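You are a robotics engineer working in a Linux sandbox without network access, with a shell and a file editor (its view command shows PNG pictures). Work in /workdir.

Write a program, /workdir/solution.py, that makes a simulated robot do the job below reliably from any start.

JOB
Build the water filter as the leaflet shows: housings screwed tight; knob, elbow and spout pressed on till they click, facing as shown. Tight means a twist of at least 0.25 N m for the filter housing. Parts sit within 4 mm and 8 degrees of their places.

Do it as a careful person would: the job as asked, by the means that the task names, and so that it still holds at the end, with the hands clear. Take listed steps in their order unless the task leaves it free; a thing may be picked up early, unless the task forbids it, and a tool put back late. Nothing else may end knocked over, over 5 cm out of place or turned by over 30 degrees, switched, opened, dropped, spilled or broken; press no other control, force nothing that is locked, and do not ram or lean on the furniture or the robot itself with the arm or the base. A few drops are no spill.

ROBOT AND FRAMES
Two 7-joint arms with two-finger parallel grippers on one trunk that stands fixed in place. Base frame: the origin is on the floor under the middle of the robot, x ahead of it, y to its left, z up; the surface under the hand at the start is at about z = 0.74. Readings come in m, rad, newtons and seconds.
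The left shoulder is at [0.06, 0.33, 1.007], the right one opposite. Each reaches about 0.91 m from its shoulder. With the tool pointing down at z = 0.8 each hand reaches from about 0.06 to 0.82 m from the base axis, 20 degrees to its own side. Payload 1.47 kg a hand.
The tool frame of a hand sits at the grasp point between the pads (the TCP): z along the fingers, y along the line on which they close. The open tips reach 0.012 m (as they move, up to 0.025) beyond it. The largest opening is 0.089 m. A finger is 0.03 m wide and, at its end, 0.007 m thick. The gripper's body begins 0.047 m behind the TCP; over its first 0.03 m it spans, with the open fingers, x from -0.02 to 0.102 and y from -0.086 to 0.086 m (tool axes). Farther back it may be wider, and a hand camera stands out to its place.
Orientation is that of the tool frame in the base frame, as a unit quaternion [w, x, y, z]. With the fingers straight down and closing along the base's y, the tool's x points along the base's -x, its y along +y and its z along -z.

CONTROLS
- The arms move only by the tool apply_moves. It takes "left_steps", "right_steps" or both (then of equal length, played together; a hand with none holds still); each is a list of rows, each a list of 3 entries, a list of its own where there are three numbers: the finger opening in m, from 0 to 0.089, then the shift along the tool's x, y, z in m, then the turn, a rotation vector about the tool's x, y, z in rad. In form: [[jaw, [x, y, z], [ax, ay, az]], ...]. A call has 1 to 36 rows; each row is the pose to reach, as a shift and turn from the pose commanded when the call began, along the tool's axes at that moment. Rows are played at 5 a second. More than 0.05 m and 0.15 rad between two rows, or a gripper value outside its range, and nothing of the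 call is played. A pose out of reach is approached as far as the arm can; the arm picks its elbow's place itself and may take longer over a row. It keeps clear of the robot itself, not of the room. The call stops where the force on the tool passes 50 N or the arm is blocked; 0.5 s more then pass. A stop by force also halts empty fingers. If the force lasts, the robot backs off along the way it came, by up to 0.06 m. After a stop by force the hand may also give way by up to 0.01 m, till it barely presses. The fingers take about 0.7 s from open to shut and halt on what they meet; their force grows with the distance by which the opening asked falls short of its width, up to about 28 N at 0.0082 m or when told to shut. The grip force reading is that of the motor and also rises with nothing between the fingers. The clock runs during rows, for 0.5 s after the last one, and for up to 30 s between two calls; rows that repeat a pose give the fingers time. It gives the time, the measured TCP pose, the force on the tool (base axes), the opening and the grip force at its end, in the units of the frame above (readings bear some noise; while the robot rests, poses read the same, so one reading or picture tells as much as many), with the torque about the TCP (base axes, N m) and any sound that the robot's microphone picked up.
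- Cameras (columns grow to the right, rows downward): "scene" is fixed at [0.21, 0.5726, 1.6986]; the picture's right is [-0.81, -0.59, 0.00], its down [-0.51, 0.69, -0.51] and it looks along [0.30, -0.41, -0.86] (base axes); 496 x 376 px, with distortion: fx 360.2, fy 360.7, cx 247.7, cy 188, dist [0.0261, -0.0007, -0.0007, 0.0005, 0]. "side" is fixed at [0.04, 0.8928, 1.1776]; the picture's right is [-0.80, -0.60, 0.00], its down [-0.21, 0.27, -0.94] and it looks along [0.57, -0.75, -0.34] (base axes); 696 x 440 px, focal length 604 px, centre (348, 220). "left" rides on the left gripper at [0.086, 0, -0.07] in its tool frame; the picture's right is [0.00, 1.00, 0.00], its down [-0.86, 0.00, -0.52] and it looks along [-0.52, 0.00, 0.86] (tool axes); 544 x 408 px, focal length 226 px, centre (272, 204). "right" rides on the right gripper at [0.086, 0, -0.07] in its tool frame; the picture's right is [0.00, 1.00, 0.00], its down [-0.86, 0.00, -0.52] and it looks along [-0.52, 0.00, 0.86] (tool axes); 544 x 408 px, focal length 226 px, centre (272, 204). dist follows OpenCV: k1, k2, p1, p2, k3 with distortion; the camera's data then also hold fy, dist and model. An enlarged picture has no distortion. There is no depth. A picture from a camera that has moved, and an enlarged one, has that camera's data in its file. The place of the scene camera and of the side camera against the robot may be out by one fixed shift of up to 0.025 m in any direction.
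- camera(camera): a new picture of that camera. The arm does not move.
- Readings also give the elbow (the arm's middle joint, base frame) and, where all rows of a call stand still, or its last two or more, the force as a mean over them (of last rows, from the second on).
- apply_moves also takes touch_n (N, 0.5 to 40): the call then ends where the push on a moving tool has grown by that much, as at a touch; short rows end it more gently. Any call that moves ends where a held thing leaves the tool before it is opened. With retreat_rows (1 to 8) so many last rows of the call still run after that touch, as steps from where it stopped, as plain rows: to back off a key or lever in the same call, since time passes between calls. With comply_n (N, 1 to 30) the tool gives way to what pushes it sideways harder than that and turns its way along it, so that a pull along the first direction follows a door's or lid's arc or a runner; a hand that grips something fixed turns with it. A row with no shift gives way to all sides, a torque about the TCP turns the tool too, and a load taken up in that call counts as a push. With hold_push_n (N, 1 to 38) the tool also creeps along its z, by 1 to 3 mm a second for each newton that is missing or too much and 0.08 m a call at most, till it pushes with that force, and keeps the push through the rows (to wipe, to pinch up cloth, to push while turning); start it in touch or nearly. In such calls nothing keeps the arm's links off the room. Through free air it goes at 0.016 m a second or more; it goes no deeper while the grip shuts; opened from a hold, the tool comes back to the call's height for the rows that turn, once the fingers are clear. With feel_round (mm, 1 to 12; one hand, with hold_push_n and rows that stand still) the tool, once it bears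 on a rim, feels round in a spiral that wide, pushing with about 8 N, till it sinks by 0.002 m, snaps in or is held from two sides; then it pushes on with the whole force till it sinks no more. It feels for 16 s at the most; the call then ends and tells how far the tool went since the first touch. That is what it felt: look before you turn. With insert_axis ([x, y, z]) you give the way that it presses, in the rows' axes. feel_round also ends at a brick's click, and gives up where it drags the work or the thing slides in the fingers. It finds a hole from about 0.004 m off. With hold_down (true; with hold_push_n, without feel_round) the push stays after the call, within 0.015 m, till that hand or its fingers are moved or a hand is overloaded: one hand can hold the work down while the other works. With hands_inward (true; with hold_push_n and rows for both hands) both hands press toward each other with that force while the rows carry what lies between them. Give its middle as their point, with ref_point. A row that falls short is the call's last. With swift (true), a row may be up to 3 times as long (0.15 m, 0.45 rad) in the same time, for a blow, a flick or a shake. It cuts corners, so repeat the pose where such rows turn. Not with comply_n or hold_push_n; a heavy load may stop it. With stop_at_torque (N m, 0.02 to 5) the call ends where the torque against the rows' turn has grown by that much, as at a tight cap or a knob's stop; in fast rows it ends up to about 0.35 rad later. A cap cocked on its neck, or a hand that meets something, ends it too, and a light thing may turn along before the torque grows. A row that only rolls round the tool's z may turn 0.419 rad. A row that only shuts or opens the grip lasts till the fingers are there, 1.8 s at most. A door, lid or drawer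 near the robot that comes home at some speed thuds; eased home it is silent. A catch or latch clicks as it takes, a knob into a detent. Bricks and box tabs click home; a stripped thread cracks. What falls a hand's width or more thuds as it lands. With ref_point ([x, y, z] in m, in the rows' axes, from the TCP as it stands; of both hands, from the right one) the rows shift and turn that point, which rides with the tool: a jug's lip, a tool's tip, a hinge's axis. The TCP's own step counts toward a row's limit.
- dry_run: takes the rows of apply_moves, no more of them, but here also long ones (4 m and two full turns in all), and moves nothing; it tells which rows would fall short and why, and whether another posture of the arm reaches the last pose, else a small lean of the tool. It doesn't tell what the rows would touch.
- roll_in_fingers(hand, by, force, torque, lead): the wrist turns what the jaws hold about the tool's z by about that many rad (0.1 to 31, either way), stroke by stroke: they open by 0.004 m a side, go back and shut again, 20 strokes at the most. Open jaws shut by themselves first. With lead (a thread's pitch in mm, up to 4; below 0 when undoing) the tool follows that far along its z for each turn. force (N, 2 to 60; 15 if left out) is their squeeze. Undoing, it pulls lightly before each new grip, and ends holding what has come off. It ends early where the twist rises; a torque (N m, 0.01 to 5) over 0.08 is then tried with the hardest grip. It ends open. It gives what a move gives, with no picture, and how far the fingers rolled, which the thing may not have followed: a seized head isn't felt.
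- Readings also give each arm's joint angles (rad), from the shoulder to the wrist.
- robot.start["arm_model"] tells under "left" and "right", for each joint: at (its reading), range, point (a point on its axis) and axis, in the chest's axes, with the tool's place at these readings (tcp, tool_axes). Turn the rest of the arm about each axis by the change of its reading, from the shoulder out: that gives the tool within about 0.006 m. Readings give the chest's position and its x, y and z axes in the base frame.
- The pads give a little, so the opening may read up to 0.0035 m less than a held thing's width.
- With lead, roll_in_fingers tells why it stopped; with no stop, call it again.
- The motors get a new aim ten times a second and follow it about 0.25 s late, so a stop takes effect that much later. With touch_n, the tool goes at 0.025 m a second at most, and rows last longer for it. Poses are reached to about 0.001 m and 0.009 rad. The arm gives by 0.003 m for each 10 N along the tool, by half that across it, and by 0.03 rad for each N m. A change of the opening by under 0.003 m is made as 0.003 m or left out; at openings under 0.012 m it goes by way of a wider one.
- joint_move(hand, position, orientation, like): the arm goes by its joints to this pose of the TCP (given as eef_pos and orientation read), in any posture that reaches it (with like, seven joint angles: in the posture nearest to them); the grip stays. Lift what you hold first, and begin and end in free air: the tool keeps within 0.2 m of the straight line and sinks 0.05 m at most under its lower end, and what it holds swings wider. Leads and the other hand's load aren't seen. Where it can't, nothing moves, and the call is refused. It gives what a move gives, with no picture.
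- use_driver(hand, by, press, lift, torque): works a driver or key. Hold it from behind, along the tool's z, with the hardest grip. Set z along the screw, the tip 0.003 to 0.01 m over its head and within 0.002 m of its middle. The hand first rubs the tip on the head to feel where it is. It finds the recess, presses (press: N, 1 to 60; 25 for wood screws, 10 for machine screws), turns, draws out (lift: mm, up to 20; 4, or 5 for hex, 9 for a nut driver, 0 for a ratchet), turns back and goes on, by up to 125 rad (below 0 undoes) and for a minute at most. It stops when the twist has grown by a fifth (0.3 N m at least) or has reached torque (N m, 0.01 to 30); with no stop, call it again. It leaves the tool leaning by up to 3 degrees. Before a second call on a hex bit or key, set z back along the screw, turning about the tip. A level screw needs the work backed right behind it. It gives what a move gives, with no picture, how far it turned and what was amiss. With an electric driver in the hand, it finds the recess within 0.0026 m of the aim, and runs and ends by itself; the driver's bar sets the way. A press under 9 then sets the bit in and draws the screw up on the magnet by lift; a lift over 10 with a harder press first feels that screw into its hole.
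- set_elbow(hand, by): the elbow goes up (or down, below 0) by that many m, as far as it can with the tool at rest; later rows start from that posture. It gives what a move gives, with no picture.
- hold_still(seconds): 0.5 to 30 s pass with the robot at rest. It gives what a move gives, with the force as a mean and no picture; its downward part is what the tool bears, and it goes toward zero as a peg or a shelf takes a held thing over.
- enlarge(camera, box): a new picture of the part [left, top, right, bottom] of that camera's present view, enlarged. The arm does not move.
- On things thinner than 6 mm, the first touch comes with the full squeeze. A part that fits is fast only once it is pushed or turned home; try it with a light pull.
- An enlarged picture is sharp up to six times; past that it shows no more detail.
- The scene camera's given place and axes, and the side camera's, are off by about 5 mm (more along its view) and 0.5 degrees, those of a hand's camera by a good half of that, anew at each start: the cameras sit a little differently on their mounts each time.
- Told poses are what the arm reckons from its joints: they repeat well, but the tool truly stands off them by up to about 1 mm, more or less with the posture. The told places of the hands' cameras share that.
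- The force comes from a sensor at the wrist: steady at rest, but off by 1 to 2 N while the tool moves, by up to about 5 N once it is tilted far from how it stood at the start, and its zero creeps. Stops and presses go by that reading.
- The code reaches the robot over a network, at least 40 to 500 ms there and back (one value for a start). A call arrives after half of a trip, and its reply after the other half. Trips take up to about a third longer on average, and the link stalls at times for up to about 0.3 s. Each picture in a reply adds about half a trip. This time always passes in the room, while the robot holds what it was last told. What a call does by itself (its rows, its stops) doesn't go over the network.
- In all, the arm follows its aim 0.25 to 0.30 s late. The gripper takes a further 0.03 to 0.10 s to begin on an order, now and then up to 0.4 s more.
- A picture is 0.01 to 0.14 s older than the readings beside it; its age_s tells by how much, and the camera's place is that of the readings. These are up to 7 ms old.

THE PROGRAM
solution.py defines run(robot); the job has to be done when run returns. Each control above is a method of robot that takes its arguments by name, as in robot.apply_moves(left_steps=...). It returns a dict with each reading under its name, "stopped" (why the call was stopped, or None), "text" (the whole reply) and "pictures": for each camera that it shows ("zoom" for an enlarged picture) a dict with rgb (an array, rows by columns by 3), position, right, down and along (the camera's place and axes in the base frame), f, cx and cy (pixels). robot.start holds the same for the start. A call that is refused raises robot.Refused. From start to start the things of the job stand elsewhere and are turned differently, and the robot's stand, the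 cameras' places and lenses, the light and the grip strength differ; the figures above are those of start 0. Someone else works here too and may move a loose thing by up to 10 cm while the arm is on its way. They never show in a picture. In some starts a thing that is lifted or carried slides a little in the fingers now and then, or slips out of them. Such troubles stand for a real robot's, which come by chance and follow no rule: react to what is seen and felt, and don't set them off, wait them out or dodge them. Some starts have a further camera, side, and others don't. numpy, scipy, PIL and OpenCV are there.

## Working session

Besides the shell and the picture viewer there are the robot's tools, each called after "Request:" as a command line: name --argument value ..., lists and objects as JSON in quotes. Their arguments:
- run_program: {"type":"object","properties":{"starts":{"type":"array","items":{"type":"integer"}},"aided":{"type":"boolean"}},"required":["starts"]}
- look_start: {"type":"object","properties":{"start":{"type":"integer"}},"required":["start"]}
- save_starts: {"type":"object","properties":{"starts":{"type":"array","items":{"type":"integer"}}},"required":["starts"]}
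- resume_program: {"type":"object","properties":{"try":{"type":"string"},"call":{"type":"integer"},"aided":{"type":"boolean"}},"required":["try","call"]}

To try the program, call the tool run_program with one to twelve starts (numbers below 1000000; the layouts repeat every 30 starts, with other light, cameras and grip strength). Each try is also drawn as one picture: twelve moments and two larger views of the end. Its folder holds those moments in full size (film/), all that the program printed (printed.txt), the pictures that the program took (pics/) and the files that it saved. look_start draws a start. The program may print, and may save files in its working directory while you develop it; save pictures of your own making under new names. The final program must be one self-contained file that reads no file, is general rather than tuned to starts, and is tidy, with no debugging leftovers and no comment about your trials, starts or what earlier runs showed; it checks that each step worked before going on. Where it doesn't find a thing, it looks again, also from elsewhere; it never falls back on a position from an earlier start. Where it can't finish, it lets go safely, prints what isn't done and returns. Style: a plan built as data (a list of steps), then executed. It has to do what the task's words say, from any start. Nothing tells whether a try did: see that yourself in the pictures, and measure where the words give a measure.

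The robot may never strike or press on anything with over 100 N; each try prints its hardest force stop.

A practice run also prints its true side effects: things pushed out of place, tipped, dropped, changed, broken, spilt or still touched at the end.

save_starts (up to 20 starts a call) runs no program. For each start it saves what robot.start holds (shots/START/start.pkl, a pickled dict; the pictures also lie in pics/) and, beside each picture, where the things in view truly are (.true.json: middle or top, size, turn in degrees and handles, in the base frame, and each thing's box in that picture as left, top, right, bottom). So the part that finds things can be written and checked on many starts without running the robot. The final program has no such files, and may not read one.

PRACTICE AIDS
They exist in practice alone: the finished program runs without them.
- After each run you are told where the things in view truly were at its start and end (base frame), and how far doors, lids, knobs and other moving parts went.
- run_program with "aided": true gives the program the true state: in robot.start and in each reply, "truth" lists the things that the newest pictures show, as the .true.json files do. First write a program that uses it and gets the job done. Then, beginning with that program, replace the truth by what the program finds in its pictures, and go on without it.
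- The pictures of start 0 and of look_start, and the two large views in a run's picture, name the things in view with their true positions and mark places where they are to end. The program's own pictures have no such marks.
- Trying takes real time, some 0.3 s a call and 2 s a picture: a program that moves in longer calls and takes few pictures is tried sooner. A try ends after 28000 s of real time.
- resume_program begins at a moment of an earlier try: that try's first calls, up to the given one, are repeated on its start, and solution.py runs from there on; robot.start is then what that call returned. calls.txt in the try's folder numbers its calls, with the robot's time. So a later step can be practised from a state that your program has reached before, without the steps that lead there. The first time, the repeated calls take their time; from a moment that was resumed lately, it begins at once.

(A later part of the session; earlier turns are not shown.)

```bash
cd /workdir; cat src/00_head.py src/10_geometry.py src/20_hand_model.py src/30_parts.py
```

```text
"""Build the water filter as its leaflet shows.

Every part has a simple solid model. The hand cameras find the parts by colour and
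fit the models to the edges in the pictures; grips and paths are chosen against the
same models. PLAN, at the end, lists the steps; each is checked before the next.
"""
from collections import namedtuple
from functools import lru_cache
from itertools import product

import cv2
import numpy as np
from scipy.ndimage import maximum_filter
from scipy.optimize import least_squares
from scipy.spatial import KDTree
from scipy.spatial.transform import Rotation

MM = 0.001
DEG = np.pi / 180
X, Y, Z = np.eye(3)
TABLE = 0.74


class Trouble(Exception):
    """A step did not go as planned; it may be tried again."""


# ---------------------------------------------------------------- geometry

def unit(v):
    return v / np.maximum(np.linalg.norm(v, axis=-1, keepdims=True), 1e-12)


def pose(position=(0, 0, 0), axes=np.eye(3)):
    T = np.eye(4)
    T[:3, :3], T[:3, 3] = axes, position
    return T


def shift(x=0.0, y=0.0, z=0.0):
    return pose((x, y, z))


def raised(T, height):
    return shift(z=height) @ T


def turn(axis, angle):
    return pose(axes=Rotation.from_rotvec(np.asarray(axis, float) * angle).as_matrix())


def nudge(six):
    return pose(six[:3], Rotation.from_rotvec(six[3:]).as_matrix())


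def inverse(T):
    return pose(-T[:3, :3].T @ T[:3, 3], T[:3, :3].T)


def carry(T, points):
    return np.asarray(points) @ T[:3, :3].T + T[:3, 3]


def frame(position, z_axis, x_hint):
    z = unit(np.asarray(z_axis, float))
    y = unit(np.cross(z, x_hint))
    return pose(position, np.stack([np.cross(y, z), y, z], axis=1))


def rotation_vector(A, B):
    return Rotation.from_matrix(A[:3, :3].T @ B[:3, :3]).as_rotvec()


def distance(A, B):
    return float(np.linalg.norm(A[:3, 3] - B[:3, 3]))


def angle_between(a, b):
    return float(np.arccos(np.clip(unit(a) @ unit(b), -1, 1)))


def heading(v):
    return float(np.arctan2(v[1], v[0]))


def wrapped(angle):
    return (angle + np.pi) % (2 * np.pi) - np.pi


def around(angles):
    return np.stack([np.cos(angles), np.sin(angles), np.zeros_like(angles)], axis=-1)


def slab(start, way, low, high):
    """Where lines run between two planes, as a span of their parameter."""
    way = np.where(np.abs(way) < 1e-12, 1e-12, way)
    a, b = (low - start) / way, (high - start) / way
    return np.minimum(a, b), np.maximum(a, b)


class Tube:
    """A cylinder with an optional bore, along the z of its own frame; sizes in mm."""

    def __init__(self, radius, low, high, bore=0, at=(0, 0, 0), axis=Z, colour=None,
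                 bevel=0.3, edges="top foot sides"):
        self.pose = frame(np.array(at) * MM, axis, Y if abs(axis[0]) > 0.7 else X)
        self.radius, self.bore, self.bevel = radius * MM, bore * MM, bevel * MM
        self.low, self.high = low * MM, high * MM
        self.colour, self.edges = colour, edges

    def surface(self, gap):
        heights = np.linspace(self.low, self.high, int((self.high - self.low) / gap) + 2)
        angles = np.linspace(0, 2 * np.pi, int(7 * self.radius / gap) + 4, endpoint=False)
        wall = (around(angles)[:, None] * self.radius + heights[:, None] * Z).reshape(-1, 3)
        return np.vstack([wall, around(angles[::3]) * self.bore + self.high * Z])

    def filling(self):
        """A few points well inside the material."""
        radius = (self.radius + self.bore) / 2 if self.bore else 0.6 * self.radius
        heights = np.linspace(self.low, self.high, int((self.high - self.low) / 0.025) + 3)[1:-1]
        ring = around(np.linspace(0, 2 * np.pi, 8 if radius > 4 * MM else 2, endpoint=False)) * radius
        return (ring[:, None] + heights[:, None] * Z).reshape(-1, 3)

    def outline(self, eye, gap):
        """Points and tangents of the rims and of the two sides as seen from the eye."""
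        points, tangents = [np.zeros((0, 3))], [np.zeros((0, 3))]
        rims = [z for name, z in (("top", self.high - self.bevel), ("foot", self.low + self.bevel))
                if name in self.edges]
        for height, radius in product(rims, [self.radius - self.bevel] + [self.bore + self.bevel] * (self.bore > 0)):
            angles = np.linspace(0, 2 * np.pi, int(6.3 * radius / gap) + 6, endpoint=False)
            points.append(around(angles) * radius + height * Z)
            tangents.append(around(angles + np.pi / 2))
        away = np.hypot(eye[0], eye[1])
        if "sides" in self.edges and away > 1.2 * self.radius:
            count = int((self.high - self.low) / gap) + 3
            heights = np.linspace(self.low, self.high, count)[1:-1, None] * Z
            for side in (-1, 1):
                angle = heading(eye) + side * np.arccos(self.radius / away)
                points.append(around(np.array(angle)) * self.radius + heights)
                tangents.append(np.tile(Z, (len(heights), 1)))
        return np.vstack(points), np.vstack(tangents)

    def blocks(self, points, eye, grow):
        """Which lines of sight from the points to the eye pass through the material."""
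        way = eye - points
        a = np.maximum((way[:, :2] ** 2).sum(1), 1e-12)
        b = (way[:, :2] * points[:, :2]).sum(1)

        def span(radius):
            square = b * b - a * ((points[:, :2] ** 2).sum(1) - radius ** 2)
            root = np.where(square > 0, np.sqrt(np.abs(square)), -np.inf)
            return (-b - root) / a, (-b + root) / a

        first, last = slab(points[:, 2], way[:, 2], self.low - grow, self.high + grow)
        enter, leave = span(self.radius + grow)
        first, last = np.maximum(np.maximum(first, enter), 0), np.minimum(np.minimum(last, leave), 1)
        if not self.bore:
            return first < last
        enter, leave = span(self.bore - grow)
        return (first < last) & ((first < enter) | (last > leave))

    def depth(self, points):
        """Distance from the points to the material, below zero inside."""
        radius = np.hypot(points[:, 0], points[:, 1])
        side = np.maximum(radius - self.radius, self.bore - radius if self.bore else -1)
        end = np.maximum(self.low - points[:, 2], points[:, 2] - self.high)
        return np.hypot(np.maximum(side, 0), np.maximum(end, 0)) + np.minimum(np.maximum(side, end), 0)


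class Hoop(Tube):
    """A ring of round cord."""

    def outline(self, eye, gap):
        angles = np.linspace(0, 2 * np.pi, int(6.3 * self.radius / gap) + 6, endpoint=False)
        tangents = around(angles + np.pi / 2)
        cord = around(angles) * (self.radius + self.bore) / 2 + Z * (self.low + self.high) / 2
        across = unit(np.cross(tangents, eye - cord)) * (self.radius - self.bore) / 2
        return np.vstack([cord + across, cord - across]), np.vstack([tangents, tangents])


class Block:
    """A box given by its spans along x, y and z, in mm."""

    def __init__(self, x, y, z, placed=np.eye(4), colour=None, edges=""):
        spans = np.sort(np.array([x, y, z], float), axis=1) * MM
        self.pose = placed @ pose(spans.mean(1))
        self.half = (spans[:, 1] - spans[:, 0]) / 2
        self.colour, self.edges = colour, edges

    def lattice(self, half, gap):
        axes = [np.linspace(-h, h, int(2 * h / gap) + 2) for h in half]
        return np.stack(np.meshgrid(*axes), axis=-1).reshape(-1, 3)

    def surface(self, gap):
        points = self.lattice(self.half, max(gap, self.half.max() / 12))
        return points[(np.abs(points) > self.half - 1e-9).any(1)]

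    def filling(self):
        points = self.lattice(0.85 * self.half, self.half.max() / 4)
        return points[points[:, 2] > 0]

    def outline(self, eye, gap):
        """Points and tangents of the edges round the top face."""
        points, tangents = [np.zeros((0, 3))], [np.zeros((0, 3))]
        for along, side in product((0, 1), (-1, 1)) if self.edges else ():
            count = int(min(2 * self.half[along] / gap, 20)) + 2
            line = np.tile(self.half * (side, side, 1), (count, 1))
            line[:, along] = np.linspace(-0.9, 0.9, count) * self.half[along]
            points.append(line)
            tangents.append(np.tile(np.eye(3)[along], (count, 1)))
        return np.vstack(points), np.vstack(tangents)

    def blocks(self, points, eye, grow):
        first, last = slab(points, eye - points, -self.half - grow, self.half + grow)
        return np.maximum(first.max(1), 0) < np.minimum(last.min(1), 1)

    def depth(self, points):
        out = np.abs(points) - self.half
        return np.linalg.norm(np.maximum(out, 0), axis=1) + np.minimum(out.max(1), 0)


def hidden(points, eye, placed_solids, grow):
    """Which points cannot be seen from the eye past (pose, solid) pairs."""
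    result = np.zeros(len(points), bool)
    for T, solid in placed_solids:
        back = inverse(T @ solid.pose)
        result |= solid.blocks(carry(back, points), carry(back, eye), grow)
    return result


# ---------------------------------------------------------------- the hand's own shape

WIDEST = 0.089
PAD_HALF = 0.015
CAMERA_MOUNT = pose((0.086, 0, -0.07), np.array([[0, -0.8551, -0.5185], [1, 0, 0], [0, -0.5185, 0.8551]]))
WRIST_BACK, WRIST_ASIDE, UPPER_ARM, FOREARM = 0.247, 0.076, 0.2976, 0.351


def tip_reach(opening):
    """How far the fingertips stand beyond the TCP; they swing on links of 55 mm."""
    return np.sqrt(0.055 ** 2 - (opening / 2 - 0.009) ** 2) - 0.0305


def finger_solids(opening):
    half, tip = opening / 2 / MM, tip_reach(opening) / MM
    return [block for side in (-1, 1) for block in (
        Block((-15, 15), (side * half, side * (half + 7)), (tip - 38, tip)),
        Block((-10, 10), (side * half, side * (half + 14)), (tip - 40, tip - 9)),
        Block((-17, 17), (side * max(half - 12, 0), side * (half + 20)), (-50, tip - 37)),
        Block((-9, 9), (side * half, side * (half + 43)), (-85, tip - 52)))]


HAND_BODY = [Block((-22, 22), (-51, 51), (-80, -47)),
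             Block((-36, 36), (-52, 52), (-170, -80)),
             Block((-52, -25), (-18, 18), (-120, -76)),
             Block((70, 108), (-20, 20), (-92, -54)),
             Block((30, 90), (-8, 8), (-130, -80)),
             Tube(48, -300, -150)]


# ---------------------------------------------------------------- the parts

class Kind:
    """The shape of a part, upright as it is built in, and the ways it can lie on a top.

    Hints are shapes that only tell which colour is to be seen there.
    """

    def __init__(self, name, solids, rests=(), round_=True, hints=(), sure=True):
        self.name, self.solids, self.round, self.sure = name, solids, round_, sure
        self.cloud = np.vstack([carry(s.pose, s.surface(7 * MM)) for s in solids])
        self.centre = (self.cloud.min(0) + self.cloud.max(0)) / 2
        self.reach = np.linalg.norm(self.cloud - self.centre, axis=1).max()
        self.height = self.cloud[:, 2].max()
        self.rests = [self.resting(R) for R in rests]
        tinted = [s for s in (*solids, *hints) if s.colour]
        self.colours = [(colour, np.vstack([carry(s.pose, s.filling()) for s in tinted if s.colour == colour]))
                        for colour in sorted({s.colour for s in tinted})]

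    def resting(self, R):
        """The pose, turned by R, that has its middle over the origin and rests on z = 0."""
        middle = carry(R, self.centre)
        lowest = min(carry(R @ s.pose, s.surface(1.5 * MM))[:, 2].min() for s in self.solids)
        return shift(-middle[0], -middle[1], -lowest) @ R


class Thing:
    """A part on the table. haunts are the poses that it was lately taken from or brought to."""

    def __init__(self, kind, T):
        self.kind, self.pose, self.haunts = kind, T, []
        self.built_in = self.fast = False

    @property
    def middle(self):
        return carry(self.pose, self.kind.centre)

    @property
    def cloud(self):
        return carry(self.pose, self.kind.cloud)

    def sits_at(self, seat):
        askew = (angle_between(self.pose[:3, 2], seat[:3, 2]) if self.kind.round
                 else np.linalg.norm(rotation_vector(self.pose, seat)))
        return distance(self.pose, seat) < 4 * MM and askew < 7 * DEG

    def placed_solids(self):
        return [(self.pose, solid) for solid in self.kind.solids]


def spout_solids():
    bend = np.linspace(0, np.pi, 11)
    course = [(0, 0, 31)] + [(35.5 * np.cos(a) - 35.5, 0, 106 + 35.5 * np.sin(a)) for a in bend]
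    course = np.array(course + [(-71, 0, 92)], float)
    pipe = [Tube(4.6, 0, np.linalg.norm(b - a), at=a, axis=b - a, edges="sides", colour="busy")
            for a, b in zip(course, course[1:])]
    return [Tube(5.5, -14, 0, edges=""), Tube(8.8, 0, 31)] + pipe


UPRIGHT, ON_SIDE, UPSIDE_DOWN = np.eye(4), turn(Y, 90 * DEG), turn(Y, 180 * DEG)
DECK = 32
NECKS = [(0, 85), (0, 0), (0, -85)]
INLET, OUTLET, VALVE, CUP_SEAT = (-71, 100), (10, -165), (-71.3, -85), (-61.2, -165)

BASE = Kind("base", [Block((-98, 46), (-196, 126), (0, DECK), colour="white")]
            + [Tube(22, 0, 14.5, 19.8, at=(*at, DECK), colour="dark") for at in NECKS]
            + [Tube(7, 0, 17, at=(*at, DECK), edges="") for at in NECKS]
            + [Tube(12, 0, 17, 5.8, at=(*at, DECK), colour="dark") for at in (INLET, OUTLET)]
            + [Tube(9.8, 0, 2, at=(*VALVE, DECK)), Tube(3.5, 2, 16, at=(*VALVE, DECK), edges=""),
               Tube(31.5, 0, 5.5, 28.7, at=(*CUP_SEAT, DECK), edges="")], [UPRIGHT], round_=False)
RING = Kind("sealing ring", [Hoop(28, 0, 4, 22.5, colour="red")], [UPRIGHT])
CARTRIDGES = {name: Kind(name + " cartridge", [Tube(17.5, 0, 74, 7.7, colour=side)], [UPRIGHT, ON_SIDE],
                         hints=[Tube(17.5, 72, 74, 7.7, colour=top)])
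              for name, side, top in (("white", "pale", "white"), ("black", "dark", "grey"), ("blue", "blue", "blue"))}
PLUG = Kind("end plug", [Tube(7, 0, 8), Tube(15, 8, 18, colour="green", bevel=0.5)],
            [UPRIGHT, UPSIDE_DOWN, turn(Y, 45 * DEG)])
HOUSING = Kind("filter housing", [Tube(28.5, 0, 13, 24, colour="dark"),
                                  Tube(26, 13, 98, colour="glass", bevel=1)],
               [UPRIGHT, turn(Y, 91.7 * DEG), UPSIDE_DOWN])
KNOB = Kind("tap knob", [Tube(14, 0, 19, colour="dark", bevel=0.6)], [UPRIGHT, ON_SIDE])
ELBOW = Kind("inlet elbow", [Tube(5.5, 0, 16, colour="blue", bevel=0.6),
                             Tube(9.5, 16, 39.5, colour="blue", bevel=0.1),
                             Tube(7.3, 39.5, 42, edges="top"),
                             Tube(6.5, 8, 17, at=(0, 0, 32), axis=Y, colour="blue", bevel=0.1),
                             Tube(4.5, 17, 30, at=(0, 0, 32), axis=Y, colour="blue", bevel=0.6)],
             [turn(Y, side * 90 * DEG) @ turn(Z, -side * 9.6 * DEG) for side in (1, -1)], round_=False)
CUP = Kind("drip cup", [Tube(28, 0, 20, 25.3, colour="dark"), Tube(25.3, 0, 2, colour="dark", edges="")], [UPRIGHT])
GRATE = Kind("drip grate", [Tube(24.8, 0, 5, edges=""), Tube(28, 5, 13, edges=""),
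                            Tube(27.2, 13, 15, colour="grey", edges="top")], [UPRIGHT])
SPOUT = Kind("spout", spout_solids(), [turn(X, 90 * DEG), turn(X, -90 * DEG)], round_=False)

BOARD = 11.7
RACK = Kind("ring rack", [Block((-34, 34), (-126, 126), (0, BOARD), edges="top")]
            + [Block((side * 13, side * 35), (y - 3, y + 3), (BOARD, 20))
               for side in (-1, 1) for y in (-85, 0, 85)], round_=False)
STAND = Kind("spout stand", [Block((-45, 45), (-35, 125), (0, BOARD), edges="top"),
                             Tube(10, BOARD, 25), Tube(10, BOARD, 25, 5.8, at=(0, 90, 0))], round_=False)
IN_STAND = shift(z=25 * MM)
SLOPE = turn(Y, -55 * DEG)
LEAFLET = Kind("leaflet", [Block((0, 320), (-210, 210), (-3, 0), SLOPE, edges="top"),
                           Block((0, 180), (-210, 210), (0, 3))], round_=False,
               hints=[Block((5, 90), (-230, 230), (-1, 0), SLOPE, "grey"),
                      Block((-16, -6), (-210, 210), (0, 1), colour="wood")]
               + [Block((0, 90), (side * 218, side * 230), (-1, 0), SLOPE, "wood") for side in (-1, 1)])
```

```bash
cd /workdir; cat src/40_vision.py src/45_finding.py
```

```text
# ---------------------------------------------------------------- seeing

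EDGE_FLOOR, EDGE_FULL = 0.008, 0.04
Marks = namedtuple("Marks", "view scale points pixels normals")


def ramp(value, zero, one):
    return np.clip((value - zero) / (one - zero), 0, 1)


def tones(rgb):
    """Redness, blueness and lightness, as logarithms."""
    red, green, blue = np.moveaxis(np.log(cv2.GaussianBlur(rgb, (0, 0), 0.8) + 0.02), -1, 0)
    return np.stack([red - green, blue - green, green], axis=-1)


def colour_layers(tone):
    """How well each pixel fits the parts' colours, from its tone against the table's wood."""
    red, blue, light = np.moveaxis(tone, -1, 0)
    cool = blue - red
    plain = ramp(cool, 0.95, 0.75) * ramp(red + blue, -0.45, -0.25)
    grey = ramp(cool, 0.17, 0.35) * plain
    slope = np.hypot(*np.gradient(light))
    layers = {"grey": grey,
              "busy": ramp(cv2.GaussianBlur(slope, (0, 0), 1.5), 0.03, 0.09),
              "white": grey * ramp(light, -0.3, 0.1),
              "glass": grey * ramp(light, -0.7, -0.4) * ramp(light, 0.55, 0.25),
              "dark": np.maximum(grey * ramp(light, 0.15, -0.2), ramp(light, -0.9, -1.2) * plain),
              "pale": ramp(cool, 0.06, 0.2) * plain * ramp(light, -0.8, -0.3),
              "red": ramp(red, 0.12, 0.35),
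              "green": ramp(red + blue, -0.4, -0.7) * ramp(red, -0.3, -0.5),
              "blue": ramp(cool, 0.75, 1.05) * ramp(blue, 0.35, 0.5),
              "wood": ramp(np.hypot(red, blue), 0.22, 0.12) * ramp(light, -1.2, -0.9)}
    layers["other"] = 1 - layers["wood"]
    layers["ground"] = np.maximum(layers["wood"], grey * ramp(light, 0.0, 0.3))
    return {name: (255 * layer).astype(np.uint8) for name, layer in layers.items()}


class View:
    """One picture of a hand's camera, with the place that it was taken from."""

    def __init__(self, hand, picture):
        self.hand, self.opening = hand, hand.opening
        axes = np.stack([picture[name] for name in ("right", "down", "along")], axis=1)
        self.told = pose(picture["position"], Rotation.from_matrix(axes).as_matrix())
        self.focal = picture["f"]
        self.principal = np.array([picture["cx"], picture["cy"]]) - 0.5
        self.rgb = np.asarray(picture["rgb"], np.float32) / 255
        self.size = np.array(self.rgb.shape[1::-1])
        self.smooth = cv2.GaussianBlur(np.sqrt(self.rgb), (0, 0), 0.8)
        self.made = {}

    @property
    def camera(self):
        return self.hand.offset @ self.told @ self.hand.lens_error

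    @property
    def tool(self):
        return self.hand.offset @ self.told @ inverse(CAMERA_MOUNT)

    def project(self, points, camera=None):
        local = carry(inverse(self.camera if camera is None else camera), points)
        return self.focal * local[..., :2] / np.maximum(local[..., 2:], 1e-3) + self.principal

    def pixels_per_metre(self, point):
        return self.focal / max(carry(inverse(self.camera), point)[2], 0.03)

    def inside(self, pixels, margin=1):
        return ((pixels >= margin) & (pixels <= self.size - 1 - margin)).all(-1)

    def lookup(self, layer, pixels):
        cells = np.clip(np.rint(pixels), 0, self.size - 1).astype(int)
        return layer[cells[..., 1], cells[..., 0]]

    def own_solids(self):
        return [(self.tool, solid) for solid in finger_solids(self.opening) + HAND_BODY[:1]]

    def past(self, screens, margin):
        """Where the picture is not covered by (pose, solid) pairs, with a margin in pixels."""
        mask = np.ones(self.rgb.shape[:2], np.uint8)
        for T, solid in screens:
            points = carry(T @ solid.pose, solid.surface(0.01))
            points = points[carry(inverse(self.camera), points)[:, 2] > 0.01]
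            if len(points):
                cv2.fillConvexPoly(mask, cv2.convexHull(self.project(points).astype(np.int32)), 0)
        mask[[0, -1]] = mask[:, [0, -1]] = 0
        return cv2.erode(mask, np.ones((2 * margin + 1,) * 2, np.uint8)).astype(bool)

    def open_sight(self):
        if self.made.get("lens") is not self.hand.lens_error:
            self.made.update(lens=self.hand.lens_error, open=self.past(self.own_solids(), 3))
        return self.made["open"]

    def edge_layers(self):
        """Edge strength from 0 to 255, for eight directions of the edge's normal."""
        if "edges" not in self.made:
            gx, gy = (cv2.Sobel(self.smooth, -1, *order, scale=1 / 8) for order in ((1, 0), (0, 1)))
            layers = []
            for c, s, _ in around(np.arange(8) * np.pi / 8):
                across = np.linalg.norm(c * gx + s * gy, axis=2)
                along = np.linalg.norm(c * gy - s * gx, axis=2)
                ridge = across - along - 0.5 * cv2.GaussianBlur(across, (0, 0), 2.5)
                layers.append(np.sqrt(np.clip((ridge - 0.002) / 0.025, 0, 1)) * 255)
            self.made["edges"] = np.stack(layers).astype(np.uint8)
        return self.made["edges"]

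    def colour(self, name):
        if "colours" not in self.made:
            self.made["colours"] = colour_layers(tones(self.rgb) - self.hand.wood)
        return self.made["colours"][name]

    def marks(self, T, points, tangents):
        """Model edge points that lie in the picture, with their pixels and normals."""
        pixels = self.project(carry(T, points))
        way = unit(self.project(carry(T, points + 1e-4 * tangents)) - pixels)
        keep = self.inside(pixels, 2)
        scale = self.pixels_per_metre(carry(T, points[keep].mean(0))) if keep.any() else 0.0
        return Marks(self, scale, points[keep], pixels[keep], way[keep, ::-1] * (1, -1))

    def shows(self, points, screens=()):
        """Which of the points lie in the picture, hidden neither by the hand nor by the screens."""
        pixels = self.project(points)
        seen = self.inside(pixels, 2)
        if np.linalg.norm(points - self.tool[:3, 3], axis=1).min() < 0.06:
            screens = self.own_solids() + list(screens)
        else:
            seen &= self.lookup(self.open_sight(), pixels)
        return seen & ~hidden(points, self.camera[:3, 3], screens, 0.0) if seen.any() else seen

    def may_show(self, kind, T):
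        middle = carry(T, kind.centre)
        return self.inside(self.project(middle), -kind.reach * self.pixels_per_metre(middle))

    def visible_edges(self, T, kind, screens=()):
        eye = self.camera[:3, 3]
        gap = max(2 * MM, 5 / self.pixels_per_metre(carry(T, kind.centre)))
        points, tangents = [], []
        for solid in kind.solids:
            p, t = solid.outline(carry(inverse(T @ solid.pose), eye), gap)
            points.append(carry(solid.pose, p))
            tangents.append(t @ solid.pose[:3, :3].T)
        points, tangents = np.vstack(points), np.vstack(tangents)
        keep = self.shows(carry(T, points), screens)
        keep &= ~hidden(carry(T, points), eye, [(T, s) for s in kind.solids], -0.7 * MM)
        return self.marks(T, points[keep], tangents[keep])

    def trace(self, marks, reach):
        """Search along each mark's normal; gives the edge's offset in pixels and a weight."""
        steps = np.arange(-np.ceil(reach) - 1.5, np.ceil(reach) + 1.6, 0.5)
        line = marks.pixels[:, None] + steps[:, None] * marks.normals[:, None]
        aside = marks.normals[:, None, ::-1] * (1.3, -1.3)
        profile = sum(cv2.remap(self.smooth, (line + k * aside).astype(np.float32), None, cv2.INTER_LINEAR,
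                                borderMode=cv2.BORDER_REPLICATE) for k in (-1, 0, 1)) / 3
        slope = np.linalg.norm(profile[:, 2:] - profile[:, :-2], axis=2)
        before, here, after = slope[:, :-2], slope[:, 1:-1], slope[:, 2:]
        merit = (np.minimum(here, EDGE_FULL) + 0.1 * here) * np.exp(-(steps[2:-2] / reach) ** 2)
        merit *= (here >= before) & (here >= after)
        best = (np.arange(len(merit)), merit.argmax(1))
        bend = np.minimum(before[best] - 2 * here[best] + after[best], -1e-9)
        offset = steps[2:-2][best[1]] + 0.5 * np.clip(0.5 * (before[best] - after[best]) / bend, -1, 1)
        return offset, np.clip((here[best] - EDGE_FLOOR) / EDGE_FULL, 0, 1) * (merit[best] > 0)


def settle(start, spread, reaches, gather, pixels_of):
    """Move parameters till model edges lie on picture edges.

    spread holds each parameter's prior deviation (0 keeps it fixed); gather(x) gives the
    marks, and pixels_of(x, i, marks) the pixels of the i-th of them. Each reach (in mm) is
    one round of search. Returns the parameters and the share of marks that met an edge.
    """
    x, free = np.array(start, float), np.flatnonzero(spread)
    prior = np.diag(1 / np.asarray(spread, float)[free] ** 2)
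    support = 0.0
    for reach in reaches:
        rows = []
        for i, marks in enumerate(gather(x)):
            if len(marks.points) == 0:
                continue
            span = float(np.clip(reach * MM * marks.scale, 2, 30))
            offset, weight = marks.view.trace(marks, span)
            slopes = [((pixels_of(x + 1e-5 * np.eye(len(x))[k], i, marks) - marks.pixels)
                       * marks.normals).sum(1) / 1e-5 for k in free]
            close = max(0.9, 0.35 * MM * marks.scale)
            rows.append(np.column_stack([offset, weight, np.full(len(offset), span),
                                         np.full(len(offset), close)] + slopes))
        if not rows:
            return x, 0.0
        table = np.vstack(rows)
        (offset, weight, span, close), J = table[:, :4].T, table[:, 4:]
        step = np.zeros(len(free))
        for width in (0.6, 0.4, 0.3, 0.25):
            w = weight / (1 + ((offset - J @ step) / (width * span)) ** 2) ** 2 / close ** 2
            step = np.linalg.solve(J.T @ (J * w[:, None]) + prior, J.T @ (w * offset) - prior @ x[free])
        x[free] += step
        support = float(np.mean(np.minimum(3 * weight, 1) * (np.abs(offset - J @ step) < close)))
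    return x, support


def moved(T, kind, six, pivot=None):
    """T shifted and turned in a pivot's frame; without one, about the part's middle in the base's axes."""
    pivot = pose(carry(T, kind.centre)) if pivot is None else pivot
    return pivot @ nudge(six) @ inverse(pivot) @ T


def fit(kind, T, views, spread, reaches=(2, 1.2, 0.7), screens=(), pivot=None, begin=None):
    """Refine a pose; spread is in mm and degrees. Returns the pose and its edge support."""
    def gather(x):
        return [v.visible_edges(moved(T, kind, x, pivot), kind, screens) for v in views]

    def pixels_of(x, _, marks):
        return marks.view.project(carry(moved(T, kind, x, pivot), marks.points))

    spread = np.array(spread, float) * np.repeat([MM, DEG], 3)
    x, support = settle(np.zeros(6) if begin is None else begin, spread, reaches, gather, pixels_of)
    return moved(T, kind, x, pivot), support


def sweep(kind, T, views, spans, screens=(), pivot=None):
    """Try a grid of small moves (spans in mm and degrees); gives the best, and how it meets edges."""
    marks = [m for m in (v.visible_edges(T, kind, screens) for v in views) if len(m.points)]
    if not marks:
        return np.zeros(6), 0.0
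    pixel = 1 / max(m.scale for m in marks)
    spans = np.array(spans, float) * np.repeat([MM, DEG], 3)
    steps = np.repeat([pixel, pixel / kind.reach], 3) * 1.2
    while np.prod(2 * np.ceil(spans / steps) + 1) > 4000:
        steps *= 1.15
    grid = np.array(list(product(*(np.linspace(-s, s, 2 * int(np.ceil(s / d)) + 1) for s, d in zip(spans, steps)))))
    total = np.zeros(len(grid))
    for m in marks:
        some = slice(None, None, len(m.points) // 120 + 1)
        points, pixels, normals = m.points[some], m.pixels[some], m.normals[some]
        slopes = np.stack([m.view.project(carry(moved(T, kind, 1e-5 * e, pivot), points)) - pixels
                           for e in np.eye(6)]) / 1e-5
        cells = np.clip(np.rint(pixels + np.tensordot(grid, slopes, 1)), 0, m.view.size - 1).astype(int)
        bins = np.rint(np.arctan2(normals[:, 1], normals[:, 0]) * 8 / np.pi).astype(int) % 8
        slack = int(steps[0] * m.scale / 2.5)
        layers = m.view.edge_layers()
        if slack:
            layers = np.stack([cv2.dilate(layer, np.ones((2 * slack + 1,) * 2, np.uint8)) for layer in layers])
        total += layers[bins, cells[..., 1], cells[..., 0]].mean(1) * len(m.points)
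    return grid[total.argmax()], total.max() / 255 / sum(len(m.points) for m in marks)


def locate(kind, T, views, spans, screens=(), pivot=None):
    """Find a part within the spans (mm and degrees) of a guessed pose."""
    begin = sweep(kind, T, views, spans, screens, pivot)[0]
    return fit(kind, T, views, spans, screens=screens, pivot=pivot, begin=begin)


# ---------------------------------------------------------------- finding

CELL = 0.004
WORK_AREA = ((0.24, -0.72), (1.0, 0.72))
Find = namedtuple("Find", "score kind pose")


def wood_tone(views):
    samples = np.vstack([tones(v.rgb)[v.open_sight()][::17] for v in views])
    return np.median(samples[samples[:, 0] - samples[:, 1] > 0.25], axis=0)


def halo(kind):
    """Points on the table round a part that rests over the origin."""
    return around(np.arange(12) * np.pi / 6) * (kind.reach + 0.012) + TABLE * Z


class ColourMap:
    """The colours that a set of views shows on level grids over the table."""

    def __init__(self, views, screens):
        self.sights = [(v, (v.open_sight() & v.past(screens, 2)).astype(np.float32)) for v in views]
        self.corner = np.array(WORK_AREA[0])
        self.shape = tuple(np.ceil((WORK_AREA[1] - self.corner) / CELL).astype(int))
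        self.levels = {}

    def warp(self, view, layer, z):
        grid = np.array([[0, CELL, self.corner[0]], [CELL, 0, self.corner[1]], [0, 0, z], [0, 0, 1]])
        lens = np.array([[view.focal, 0, view.principal[0]], [0, view.focal, view.principal[1]], [0, 0, 1]])
        return cv2.warpPerspective(layer, lens @ (inverse(view.camera) @ grid)[:3], self.shape[::-1],
                                   flags=cv2.INTER_LINEAR | cv2.WARP_INVERSE_MAP).astype(np.float32)

    def level(self, colour, z):
        """The mean fit to a colour at a height, over the views that show the place."""
        key = colour, round(z / 0.006)
        if key not in self.levels:
            total, weight = 0.0, 0.3
            for view, sight in self.sights:
                seen = self.warp(view, sight, key[1] * 0.006)
                total = total + seen * self.warp(view, view.colour(colour), key[1] * 0.006) / 255
                weight = weight + seen
            self.levels[key] = total / weight
        return self.levels[key]

    def share(self, colour, points):
        """For each cell, how well the points fit a colour if their origin is moved there."""
        total = np.zeros(self.shape, np.float32)
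        for x, y, z in points:
            move = np.array([[1, 0, -round(y / CELL)], [0, 1, -round(x / CELL)]], np.float32)
            total += cv2.warpAffine(self.level(colour, z), move, self.shape[::-1], flags=cv2.INTER_NEAREST)
        return total / len(points)

    def match(self, kind, T):
        shares = [self.share(colour, carry(T, points)) for colour, points in kind.colours]
        if kind.reach < 0.1:
            ground = self.share("ground", halo(kind))
            return (np.mean(shares, axis=0) + np.min(shares, axis=0)) / 2 * np.sqrt(ground)
        return np.mean(shares, axis=0)

    def places(self, kind, rests, yaws):
        """The likeliest places by colour alone, best first, each with the poses worth trying there."""
        groups = [[turn(Z, yaw) @ rest for yaw in ([0] if kind.round and abs(rest[2, 2]) > 0.99 else yaws)]
                  for rest in rests]
        matches = [np.stack([self.match(kind, T) for T in group]) for group in groups]
        best = cv2.GaussianBlur(np.concatenate(matches).max(0), (0, 0), 0.8)
        cells = np.argwhere((best == maximum_filter(best, 5)) & (best > 0.2))
        for i, j in sorted(cells, key=lambda cell: -best[cell[0], cell[1]]):
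            poses = []
            for group, match in zip(groups, matches):
                near = match[:, max(i - 2, 0):i + 3, max(j - 2, 0):j + 3]
                by_yaw = near.max((1, 2))
                peaks = np.flatnonzero(by_yaw >= maximum_filter(by_yaw, 3, mode="wrap"))
                for k in sorted(peaks, key=lambda k: -by_yaw[k])[:3]:
                    cell = np.array(np.unravel_index(near[k].argmax(), near[k].shape)) + np.maximum((i - 2, j - 2), 0)
                    if by_yaw[k] > 0.75 * best[i, j]:
                        poses.append(shift(*(self.corner + CELL * cell)) @ group[k])
            yield poses


def colour_share(colour, points, views, screens):
    values = np.concatenate([v.lookup(v.colour(colour), v.project(points)[v.shows(points, screens)])
                             for v in views] + [[]])
    return values.sum() / 255 / (len(values) + 0.2 * len(points))


def colour_fit(kind, T, views, screens=()):
    """How well the pictures show the part's colours where T puts it."""
    return float(np.mean([colour_share(colour, carry(T, points), views, screens) for colour, points in kind.colours]))


def examine(kind, poses, views, screens=()):
    """Fit the best of some rough poses to the pictures, and score it by edges and colour."""
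    views = [v for v in views if v.may_show(kind, poses[0])]
    tries = []
    for T in poses:
        spans = (8, 8, 0, 0, 0, 0 if kind.round and abs(T[2, 2]) > 0.99 else 10)
        begin, edges = sweep(kind, T, views, spans, screens)
        colour = colour_fit(kind, moved(T, kind, begin), views, screens)
        tries.append((edges * np.sqrt(colour) * (1.1 if T[2, 2] > 0.99 else 1), T, spans, begin))
    _, T, spans, begin = max(tries, key=lambda one: one[0])
    return judged(kind, *fit(kind, T, views, spans, screens=screens, begin=begin), views, screens)


def examine_leaning(kind, T, views, screens=()):
    """Fit a part near a rough pose, where it may lean on something."""
    views, pivot = [v for v in views if v.may_show(kind, T)], raised(T @ pose(kind.centre), 0.005)
    spans = (8, 8, 8, 20, 20, 0 if kind.round else 20)
    begin = sweep(kind, raised(T, 0.005), views, spans, screens, pivot)[0]
    T, support = fit(kind, raised(T, 0.005), views, spans, (4, 3, 2, 1.2, 0.7), screens, pivot, begin)
    return judged(kind, T, 0.85 * support, views, screens)


def judged(kind, T, support, views, screens):
    """Score a fitted pose by its edges, its colours and the bare ground round it."""
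    alone = 1.0
    if kind.reach < 0.1:
        ring = halo(kind) + carry(T, kind.centre) * (1, 1, 0)
        alone = ramp(colour_share("ground", ring, views, [*screens, *Thing(kind, T).placed_solids()]), -0.3, 0.5)
    return Find(support * np.sqrt(colour_fit(kind, T, views, screens)) * alone, kind, T)


def pad_outline(opening):
    """Points and tangents along the edges of the two pads, in the tool's frame."""
    tip, points, tangents = tip_reach(opening) - 0.8 * MM, [], []
    for y in (-opening / 2, opening / 2):
        for start, way, length in (((-14.7 * MM, y, tip - 3 * MM), -Z, 20),
                                   ((-12 * MM, y, tip), X, 24),
                                   ((14.7 * MM, y + np.sign(y) * 1.5 * MM, tip), np.sign(y) * Y, 4)):
            points.append(np.array(start) + np.arange(length)[:, None] * MM * way)
            tangents.append(np.tile(way, (length, 1)))
    return np.vstack(points), np.vstack(tangents)


def calibrate(hand, base, base_views, pad_view):
    """Find how the camera truly sits on the hand, from pictures of the base and of the pads.

    The unknowns are the camera's offset (6), the base's offset (6) and the pads' gap (1).
    """
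    spread = np.array([3, 3, 6, 0, 0, 0, 5, 5, 1, 0, 0, 0, 0.01]) * MM
    spread[[3, 4, 5, 9, 10, 11, 12]] = 0.5 * DEG, 0.5 * DEG, 0.5 * DEG, 0.1 * DEG, 0.1 * DEG, 2 * DEG, 0.01
    hand.lens_error = np.eye(4)
    corners = np.array([(*at, DECK + 8) for at in NECKS + [INLET, OUTLET]]) * MM
    sighted = [v.project(carry(locate(BASE, base, [v], (12, 12, 6, 0, 0, 1.5))[0], corners)) for v in base_views]

    def placed(x, i):
        if i < len(base_views):
            return moved(base, BASE, x[6:12])
        return pad_view.tool @ np.diag([1, 1 + x[12], 1, 1])

    def pixels(x, i, view, points):
        return view.project(carry(placed(x, i), points), view.told @ nudge(x[:6]))

    def gather(x):
        hand.lens_error = nudge(x[:6])
        marks = [v.visible_edges(placed(x, 0), BASE) for v in base_views]
        return marks + [pad_view.marks(placed(x, len(marks)), *pad_outline(pad_view.opening))]

    def misfit(x):
        return np.concatenate([(pixels(x, i, v, corners) - sighted[i]).ravel()
                               for i, v in enumerate(base_views)] + [x / spread])

    rough = least_squares(misfit, np.zeros(13), x_scale=spread, loss="soft_l1").x
    x, support = settle(rough, spread, (2, 1.5, 1, 0.7, 0.6), gather, lambda x, i, m: pixels(x, i, m.view, m.points))
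    hand.lens_error = nudge(x[:6])
    return placed(x, 0), support
```

```bash
cd /workdir; cat src/47_scene.py src/50_motion.py
```

```text
# ---------------------------------------------------------------- what is where

EVERY_YAW = np.arange(0, 360, 15) * DEG
FACING = np.arange(-30, 31, 5) * DEG
SURE, CLEAR, SEEN = 0.4, 0.4, 0.3
LOOSE_KINDS = [*CARTRIDGES.values(), *[PLUG] * 3, *[HOUSING] * 3, KNOB, ELBOW, CUP, GRATE]
HOLDERS = {RING: 20 * MM, SPOUT: IN_STAND[2, 3]}


def overlap(a, b):
    """How deep the surface of one thing lies inside the other."""
    if np.linalg.norm(a.middle - b.middle) > a.kind.reach + b.kind.reach:
        return 0.0
    points = carry(a.pose, np.vstack([a.kind.cloud, a.kind.centre]))
    return -min(s.depth(carry(inverse(b.pose @ s.pose), points)).min() for s in b.kind.solids)


class Scene:
    """The things on the table, as last seen."""

    def __init__(self):
        self.things = []

    def every(self, *kinds):
        return [thing for thing in self.things if thing.kind in kinds]

    def screens(self, but=()):
        """The solids that can hide things; the clear housings do not count."""
        return [pair for thing in self.things if thing not in but for pair in thing.placed_solids()
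                if pair[1].colour != "glass"]

    def floor(self, point):
        """The height of the top on which a thing would rest at this point."""
        for thing in self.every(BASE, RACK, STAND):
            plate = thing.kind.solids[0]
            if (np.abs(carry(inverse(thing.pose @ plate.pose), point)[:2]) < plate.half[:2]).all():
                return thing.pose[2, 3] + 2 * plate.half[2]
        return TABLE

    def colours_in(self, views):
        return ColourMap(views, [pair for thing in self.every(LEAFLET) for pair in thing.placed_solids()])

    def candidates(self, kind, colours, views, count, but=(), rests=None, yaws=EVERY_YAW):
        """Examined poses for a kind, at the places that its colours suggest."""
        finds, others = [], [thing for thing in self.things if thing not in but]
        left = {False: count, True: 3}
        for poses in colours.places(kind, rests or [shift(z=TABLE) @ T for T in kind.rests], yaws):
            rise = 0 if rests or not poses else self.floor(carry(poses[0], kind.centre)) - TABLE
            poses = [shift(z=rise) @ T for T in poses if left[rise > 0]]
            poses = [T for T in poses if all(overlap(Thing(kind, T), other) < 8 * MM for other in others)]
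            if poses:
                finds.append(examine(kind, poses, views, self.screens(but)))
                left[rise > 0] -= 1
            if not left[False]:
                break
        return finds

    def claim(self, wanted, finds):
        """Give the best finds that do not overlap to the things wanted; gives those left without.

        The grate comes last, as its plain outline fits the cup too.
        """
        wanted, taken = list(wanted), []
        for find in sorted(finds, key=lambda find: (find.kind is GRATE, -find.score)):
            here = Thing(find.kind, find.pose)
            suitors = [thing for thing in wanted if thing.kind is find.kind]
            apart = all(max(overlap(here, t), overlap(t, here)) < 4 * MM and distance(t.pose, here.pose) > 0.012
                        for t in taken)
            if find.score > (SEEN if find.kind is BASE else SURE) and suitors and apart:
                thing = min(suitors, key=lambda thing: np.linalg.norm(thing.middle - here.middle))
                thing.built_in &= here.sits_at(thing.pose)
                thing.pose = find.pose
                wanted.remove(thing)
                taken.append(thing)
        self.things += [thing for thing in taken if thing not in self.things]
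        return wanted

    def search(self, wanted, views, **how):
        """Look for the things in the pictures; gives those that were not found."""
        if not wanted:
            return []
        colours = self.colours_in(views)
        kinds = [thing.kind for thing in wanted]
        finds = [find for kind in dict.fromkeys(kinds)
                 for find in self.candidates(kind, colours, views, kinds.count(kind) + 4, wanted, **how)]
        return self.claim(wanted, finds)

    def search_closely(self, wanted, views):
        """Look for things that went astray: also on the deck, at their haunts, and leaning on others."""
        colours = self.colours_in(views)
        screens, finds = self.screens(wanted), []
        others = [thing for thing in self.things if thing not in wanted]
        for kind in dict.fromkeys(thing.kind for thing in wanted):
            some = self.candidates(kind, colours, views, 5, wanted)
            for find in self.candidates(kind, colours, views, 5, wanted, [raised(T, TABLE + DECK * MM) for T in kind.rests]):
                some += [find] * (self.floor(carry(find.pose, kind.centre)) > TABLE + BOARD * MM + MM)
            if kind in HOLDERS:
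                some += self.candidates(kind, colours, views, 3, wanted, [shift(z=TABLE + HOLDERS[kind])])
            some += [examine(kind, [T], views, screens) for thing in wanted if thing.kind is kind
                     for T in (thing.pose, *thing.haunts)]
            some += [examine_leaning(kind, find.pose, views, screens)
                     for find in sorted(some, key=lambda find: -find.score)[:4]]
            finds += [find for find in some if all(overlap(Thing(kind, find.pose), t) < 5 * MM for t in others)]
        return self.claim(wanted, finds)

    def doubtful(self, views):
        """The loose things that the pictures should show in their places, and do not."""
        result = []
        for thing in self.every(RING, SPOUT, *LOOSE_KINDS):
            screens = self.screens([thing])
            shown = [v for v in views if v.shows(thing.cloud, screens).mean() > 0.6]
            if shown and not thing.fast:
                T, support = fit(thing.kind, thing.pose, shown, (2, 2, 0, 0, 0, 3), screens=screens)
                result += [thing] * (judged(thing.kind, T, support, shown, screens).score < SEEN)
        return result

    def take_stock(self, views):
        """Find whatever is still missing, the large things first; gives the names of those not found."""
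        def lacking(kinds):
            return [Thing(kind, np.eye(4)) for kind in dict.fromkeys(kinds)
                    for _ in range(kinds.count(kind) - len(self.every(kind)))]

        missing = []
        for kinds, height in (([RING] * 3, HOLDERS[RING]), ([LEAFLET], 0), ([SPOUT], HOLDERS[SPOUT])):
            missing += self.search(lacking(kinds), views, rests=[shift(z=TABLE + height)], yaws=FACING)
        rings, spouts = sorted(self.every(RING), key=lambda ring: ring.middle[1]), self.every(SPOUT)
        if len(rings) == 3 and not self.every(RACK):
            across = np.cross(rings[2].middle - rings[0].middle, Z)
            self.things.append(Thing(RACK, frame((*rings[1].middle[:2], TABLE), Z, across)))
            for ring in rings:
                ring.pose = frame(ring.pose[:3, 3], Z, across)
        if spouts and not self.every(STAND):
            self.things.append(Thing(STAND, locate(STAND, spouts[0].pose @ inverse(IN_STAND), views,
                                                   (2, 2, 0, 0, 0, 6))[0]))
        missing += self.search(lacking(LOOSE_KINDS), views)
        return [thing.kind.name for thing in missing]

    def note_clutter(self, views):
        """Box in whatever else stands on the table: places that no picture shows as wood or as a known thing."""
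        colours = ColourMap(views, [pair for thing in self.things for pair in thing.placed_solids()])
        heights = np.zeros(colours.shape)
        for z in np.arange(0.006, 0.25, 0.012):
            solid = (colours.level("other", TABLE + z) > 0.8) & (heights > z - 0.02)
            heights[solid] = z + 0.006
        tall = cv2.morphologyEx((heights > 0.03).astype(np.uint8), cv2.MORPH_OPEN, np.ones((5, 5), np.uint8))
        count, labels = cv2.connectedComponents(tall)
        for label in range(1, count):
            cells = np.argwhere(labels == label)
            centre, size, angle = cv2.minAreaRect((colours.corner + CELL * cells).astype(np.float32) / MM)
            box = Block((-size[0] / 2, size[0] / 2), (-size[1] / 2, size[1] / 2), (0, heights[labels == label].max() / MM))
            self.things.append(Thing(Kind("other thing", [box], sure=False), shift(*np.array(centre) * MM, TABLE) @ turn(Z, angle * DEG)))


# ---------------------------------------------------------------- moving

DOWNWARD = np.diag([-1.0, 1.0, -1.0, 1.0])
ROLL_LIMIT = 148 * DEG
ELBOW_UP = [-0.6, -0.5, 0.0, 2.3, 0.0, 1.35, -1.85]


def tool_pose(position, yaw):
    """Fingers straight down; at yaw 0 the camera is on the robot's side of them."""
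    return pose(position) @ turn(Z, yaw) @ DOWNWARD


def drawn_back(T, height):
    """The tool at a height over T, come half from above and half along its fingers."""
    way = Z - T[:3, 2]
    return pose(way * height / way[2]) @ T


def dot(a, b):
    return (a * b).sum(-1, keepdims=True)


class Hand:
    """One arm with its gripper and camera.

    pose is where the tool is, and aim where it was last sent: rows count from the aim.
    """

    def __init__(self, robot, side):
        self.robot, self.side = robot, side
        self.sign = 1 if side == "left" else -1
        self.shoulder = np.array(robot.start["chest position"]) + robot.start["arm_model"][side]["point"][0]
        self.home = tool_pose((0.33, 0.52 * self.sign, 1.05), 110 * DEG * self.sign)
        self.offset, self.lens_error, self.wood = np.eye(4), np.eye(4), None
        self.held, self.hold, self.grip = None, None, None
        self.shunned, self.clicked = [], False
        self.read(robot.start)
        self.aim, self.jaw = self.pose, min(self.opening, WIDEST)

    def read(self, reply):
        if self.side + "_eef_pos" in reply:
            axes = Rotation.from_quat(np.roll(reply[self.side + "_orientation"], -1)).as_matrix()
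            self.pose = self.offset @ pose(reply[self.side + "_eef_pos"], axes)
            self.opening = reply[self.side + "_grip_width"]
            self.force = np.array(reply[self.side + "_wrist_force"])
            self.joints = reply[self.side + "_joint angles"]
        self.clicked |= "heard: snap" in reply["text"]
        if self.held:
            self.held.pose = self.pose @ self.hold
        return reply

    def correct_by(self, offset):
        """Shift this arm's reckoning, so that both arms agree on where things are."""
        self.pose, self.aim, self.offset = offset @ self.pose, offset @ self.aim, offset @ self.offset

    def posture(self, T):
        """The wrist's middle as seen from the shoulder, its way outward, and the last joint's roll."""
        x, z = T[..., :3, 0], T[..., :3, 2]
        flange = T[..., :3, 3] - WRIST_BACK * z - self.shoulder
        outward = unit(flange - z * dot(flange, z))
        roll = np.arctan2(dot(np.cross(outward, x), z), dot(outward, x))[..., 0]
        return flange - WRIST_ASIDE * outward, outward, roll

    def with_roll(self, position, z, roll):
        outward = self.posture(frame(position, z, (0.3, 0.5, 0.8)))[1]
        return frame(position, z, outward) @ turn(Z, roll)

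    def stretch(self, T):
        return np.linalg.norm(self.posture(T)[0], axis=-1) / (UPPER_ARM + FOREARM)

    def strain(self, T):
        """How awkward poses are for the arm; infinite where they are out of reach."""
        wrist, _, roll = self.posture(T)
        stretch, near = self.stretch(T), np.hypot(wrist[..., 0], wrist[..., 1])
        cost = 3 * ramp(stretch, 0.9, 0.975) ** 2 + 2 * ramp(near, 0.22, 0.13) + ramp(abs(roll), 2.0, ROLL_LIMIT)
        for failed in self.shunned:
            cost = cost + 3 * (np.abs((T - failed) * (1, 1, 1, 10)).max((-1, -2)) < 0.4)
        return np.where((stretch > 0.975) | (near < 0.13) | (wrist[..., 0] < 0.06) | (abs(roll) > ROLL_LIMIT),
                        np.inf, cost)

    def between(self, A, B, step=0.048, swing=0.145):
        """Poses from A to B, B included, that never roll the wrist through its stop."""
        first, last = self.posture(A)[2], self.posture(B)[2]
        if A is self.aim:
            first = wrapped(first + self.sign * self.joints[6]) - self.sign * self.joints[6]
        axis, lean = unit(np.cross(A[:3, 2], B[:3, 2])), angle_between(A[:3, 2], B[:3, 2])
        count = max(1, int(np.ceil(distance(A, B) / step)))
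        while True:
            poses = [self.with_roll(A[:3, 3] + s * (B[:3, 3] - A[:3, 3]),
                                    carry(turn(axis, s * lean), A[:3, 2]), first + s * (last - first))
                     for s in np.arange(1, count + 1) / count]
            worst = max(np.linalg.norm(rotation_vector(P, Q)) for P, Q in zip([A] + poses, poses))
            if worst <= swing or count > 80:
                return poses
            count = max(count + 1, int(count * min(worst / swing, 2)))

    def play(self, poses, **options):
        """Go through the poses, in as many calls as they need; gives why it stopped, or None."""
        while poses:
            count, back = 1, inverse(self.aim)
            while count < min(len(poses), 36) and np.linalg.norm(rotation_vector(self.aim, poses[count])) < 2.9:
                count += 1
            rows = [[self.jaw, (back @ T)[:3, 3].tolist(), rotation_vector(self.aim, T).tolist()]
                    for T in poses[:count]]
            reply = self.read(self.robot.apply_moves(**{self.side + "_steps": rows}, **options))
            astray = (reply["stopped"] or "out of reach" in reply["text"] or "hold_push_n" in options
                      or (distance(self.pose, poses[count - 1]) > 6 * MM and np.linalg.norm(self.force) < 6))
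            self.aim = self.pose if astray else poses[count - 1]
            if reply["stopped"]:
                return reply["stopped"]
            poses = poses[count:]
            if astray and poses:
                poses = self.between(self.aim, poses[0]) + poses[1:]
        return None

    def go(self, T, step=0.048, rest=0, **options):
        return self.play(self.between(self.aim, T, step) + [T] * rest, **options)

    def go_exactly(self, T, **options):
        """Go to a pose, let the arm settle and correct what is left over."""
        for _ in range(3):
            if self.go(T, 0.02, rest=3, **options):
                raise Trouble(f"the {self.side} hand met something")
            if distance(self.pose, T) < 0.6 * MM and np.linalg.norm(rotation_vector(self.pose, T)) < 0.008:
                return
            self.aim = self.pose
        if distance(self.pose, T) > 2.5 * MM:
            raise Trouble(f"the {self.side} hand cannot reach its place")

    def set_jaw(self, opening):
        self.jaw = float(np.clip(opening, 0, WIDEST))
        self.play([self.aim])

    def raise_elbow(self):
        """Bring the elbow back over the arm, from where it has drifted; only at home."""
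        orientation = np.roll(Rotation.from_matrix(self.home[:3, :3]).as_quat(), 1)
        self.read(self.robot.joint_move(hand=self.side, position=self.home[:3, 3].tolist(),
                                        orientation=orientation.tolist(), like=ELBOW_UP))
        self.aim = self.pose

    def roll(self, angle, torque, lead):
        """Turn what stands between the fingers; gives how far they rolled and whether it went tight."""
        reply = self.read(self.robot.roll_in_fingers(hand=self.side, by=angle, force=25, torque=torque, lead=lead))
        self.aim, self.jaw = self.pose, min(self.opening, WIDEST)
        return abs(reply["fingers rolled"]), "torque asked for" in str(reply["stopped"])

    def picture(self, box):
        reply = self.read(self.robot.enlarge(camera=self.side, box=[int(round(b)) for b in box]))
        return View(self, reply["pictures"]["zoom"])

    def wide_view(self):
        return self.picture((78, 0, 466, 291))

    def view_of(self, points, margin):
        """An enlarged picture that holds the points and a margin (m) round them."""
        local = carry(inverse(self.pose @ CAMERA_MOUNT), np.atleast_2d(points))
        scale = 226.4 / np.maximum(local[:, 2:], 0.03)
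        pixels = local[:, :2] * scale + (272, 204)
        low, high = (pixels - margin * scale).min(0), (pixels + margin * scale).max(0)
        half = np.array([4, 3]) * np.clip(np.ceil(max((high - low) / (8, 6))), 12, 68)
        middle = np.rint(np.clip((low + high) / 2, half, (544, 408) - half))
        return self.picture(np.concatenate([middle - half, middle + half]))

    def viewpoint(self, point, height, turned, aside=(0, 0, 0)):
        """A pose that has the point in the picture, from as nearly overhead as the arm can."""
        outward = unit((point - self.shoulder) * (1, 1, 0))
        upright = tool_pose((0, 0, 0), heading(outward) + turned * self.sign)
        sight = carry(upright, (-np.sin(22 * DEG), 0, np.cos(22 * DEG)))
        for back in np.arange(0, 0.3, 0.02):
            way = back * outward - height * Z - aside
            T = (pose(point - way) @ turn(unit(np.cross(sight, way)), angle_between(sight, way))
                 @ upright @ pose(-CAMERA_MOUNT[:3, 3]))
            if self.stretch(T) < 0.95:
                break
        return T
```

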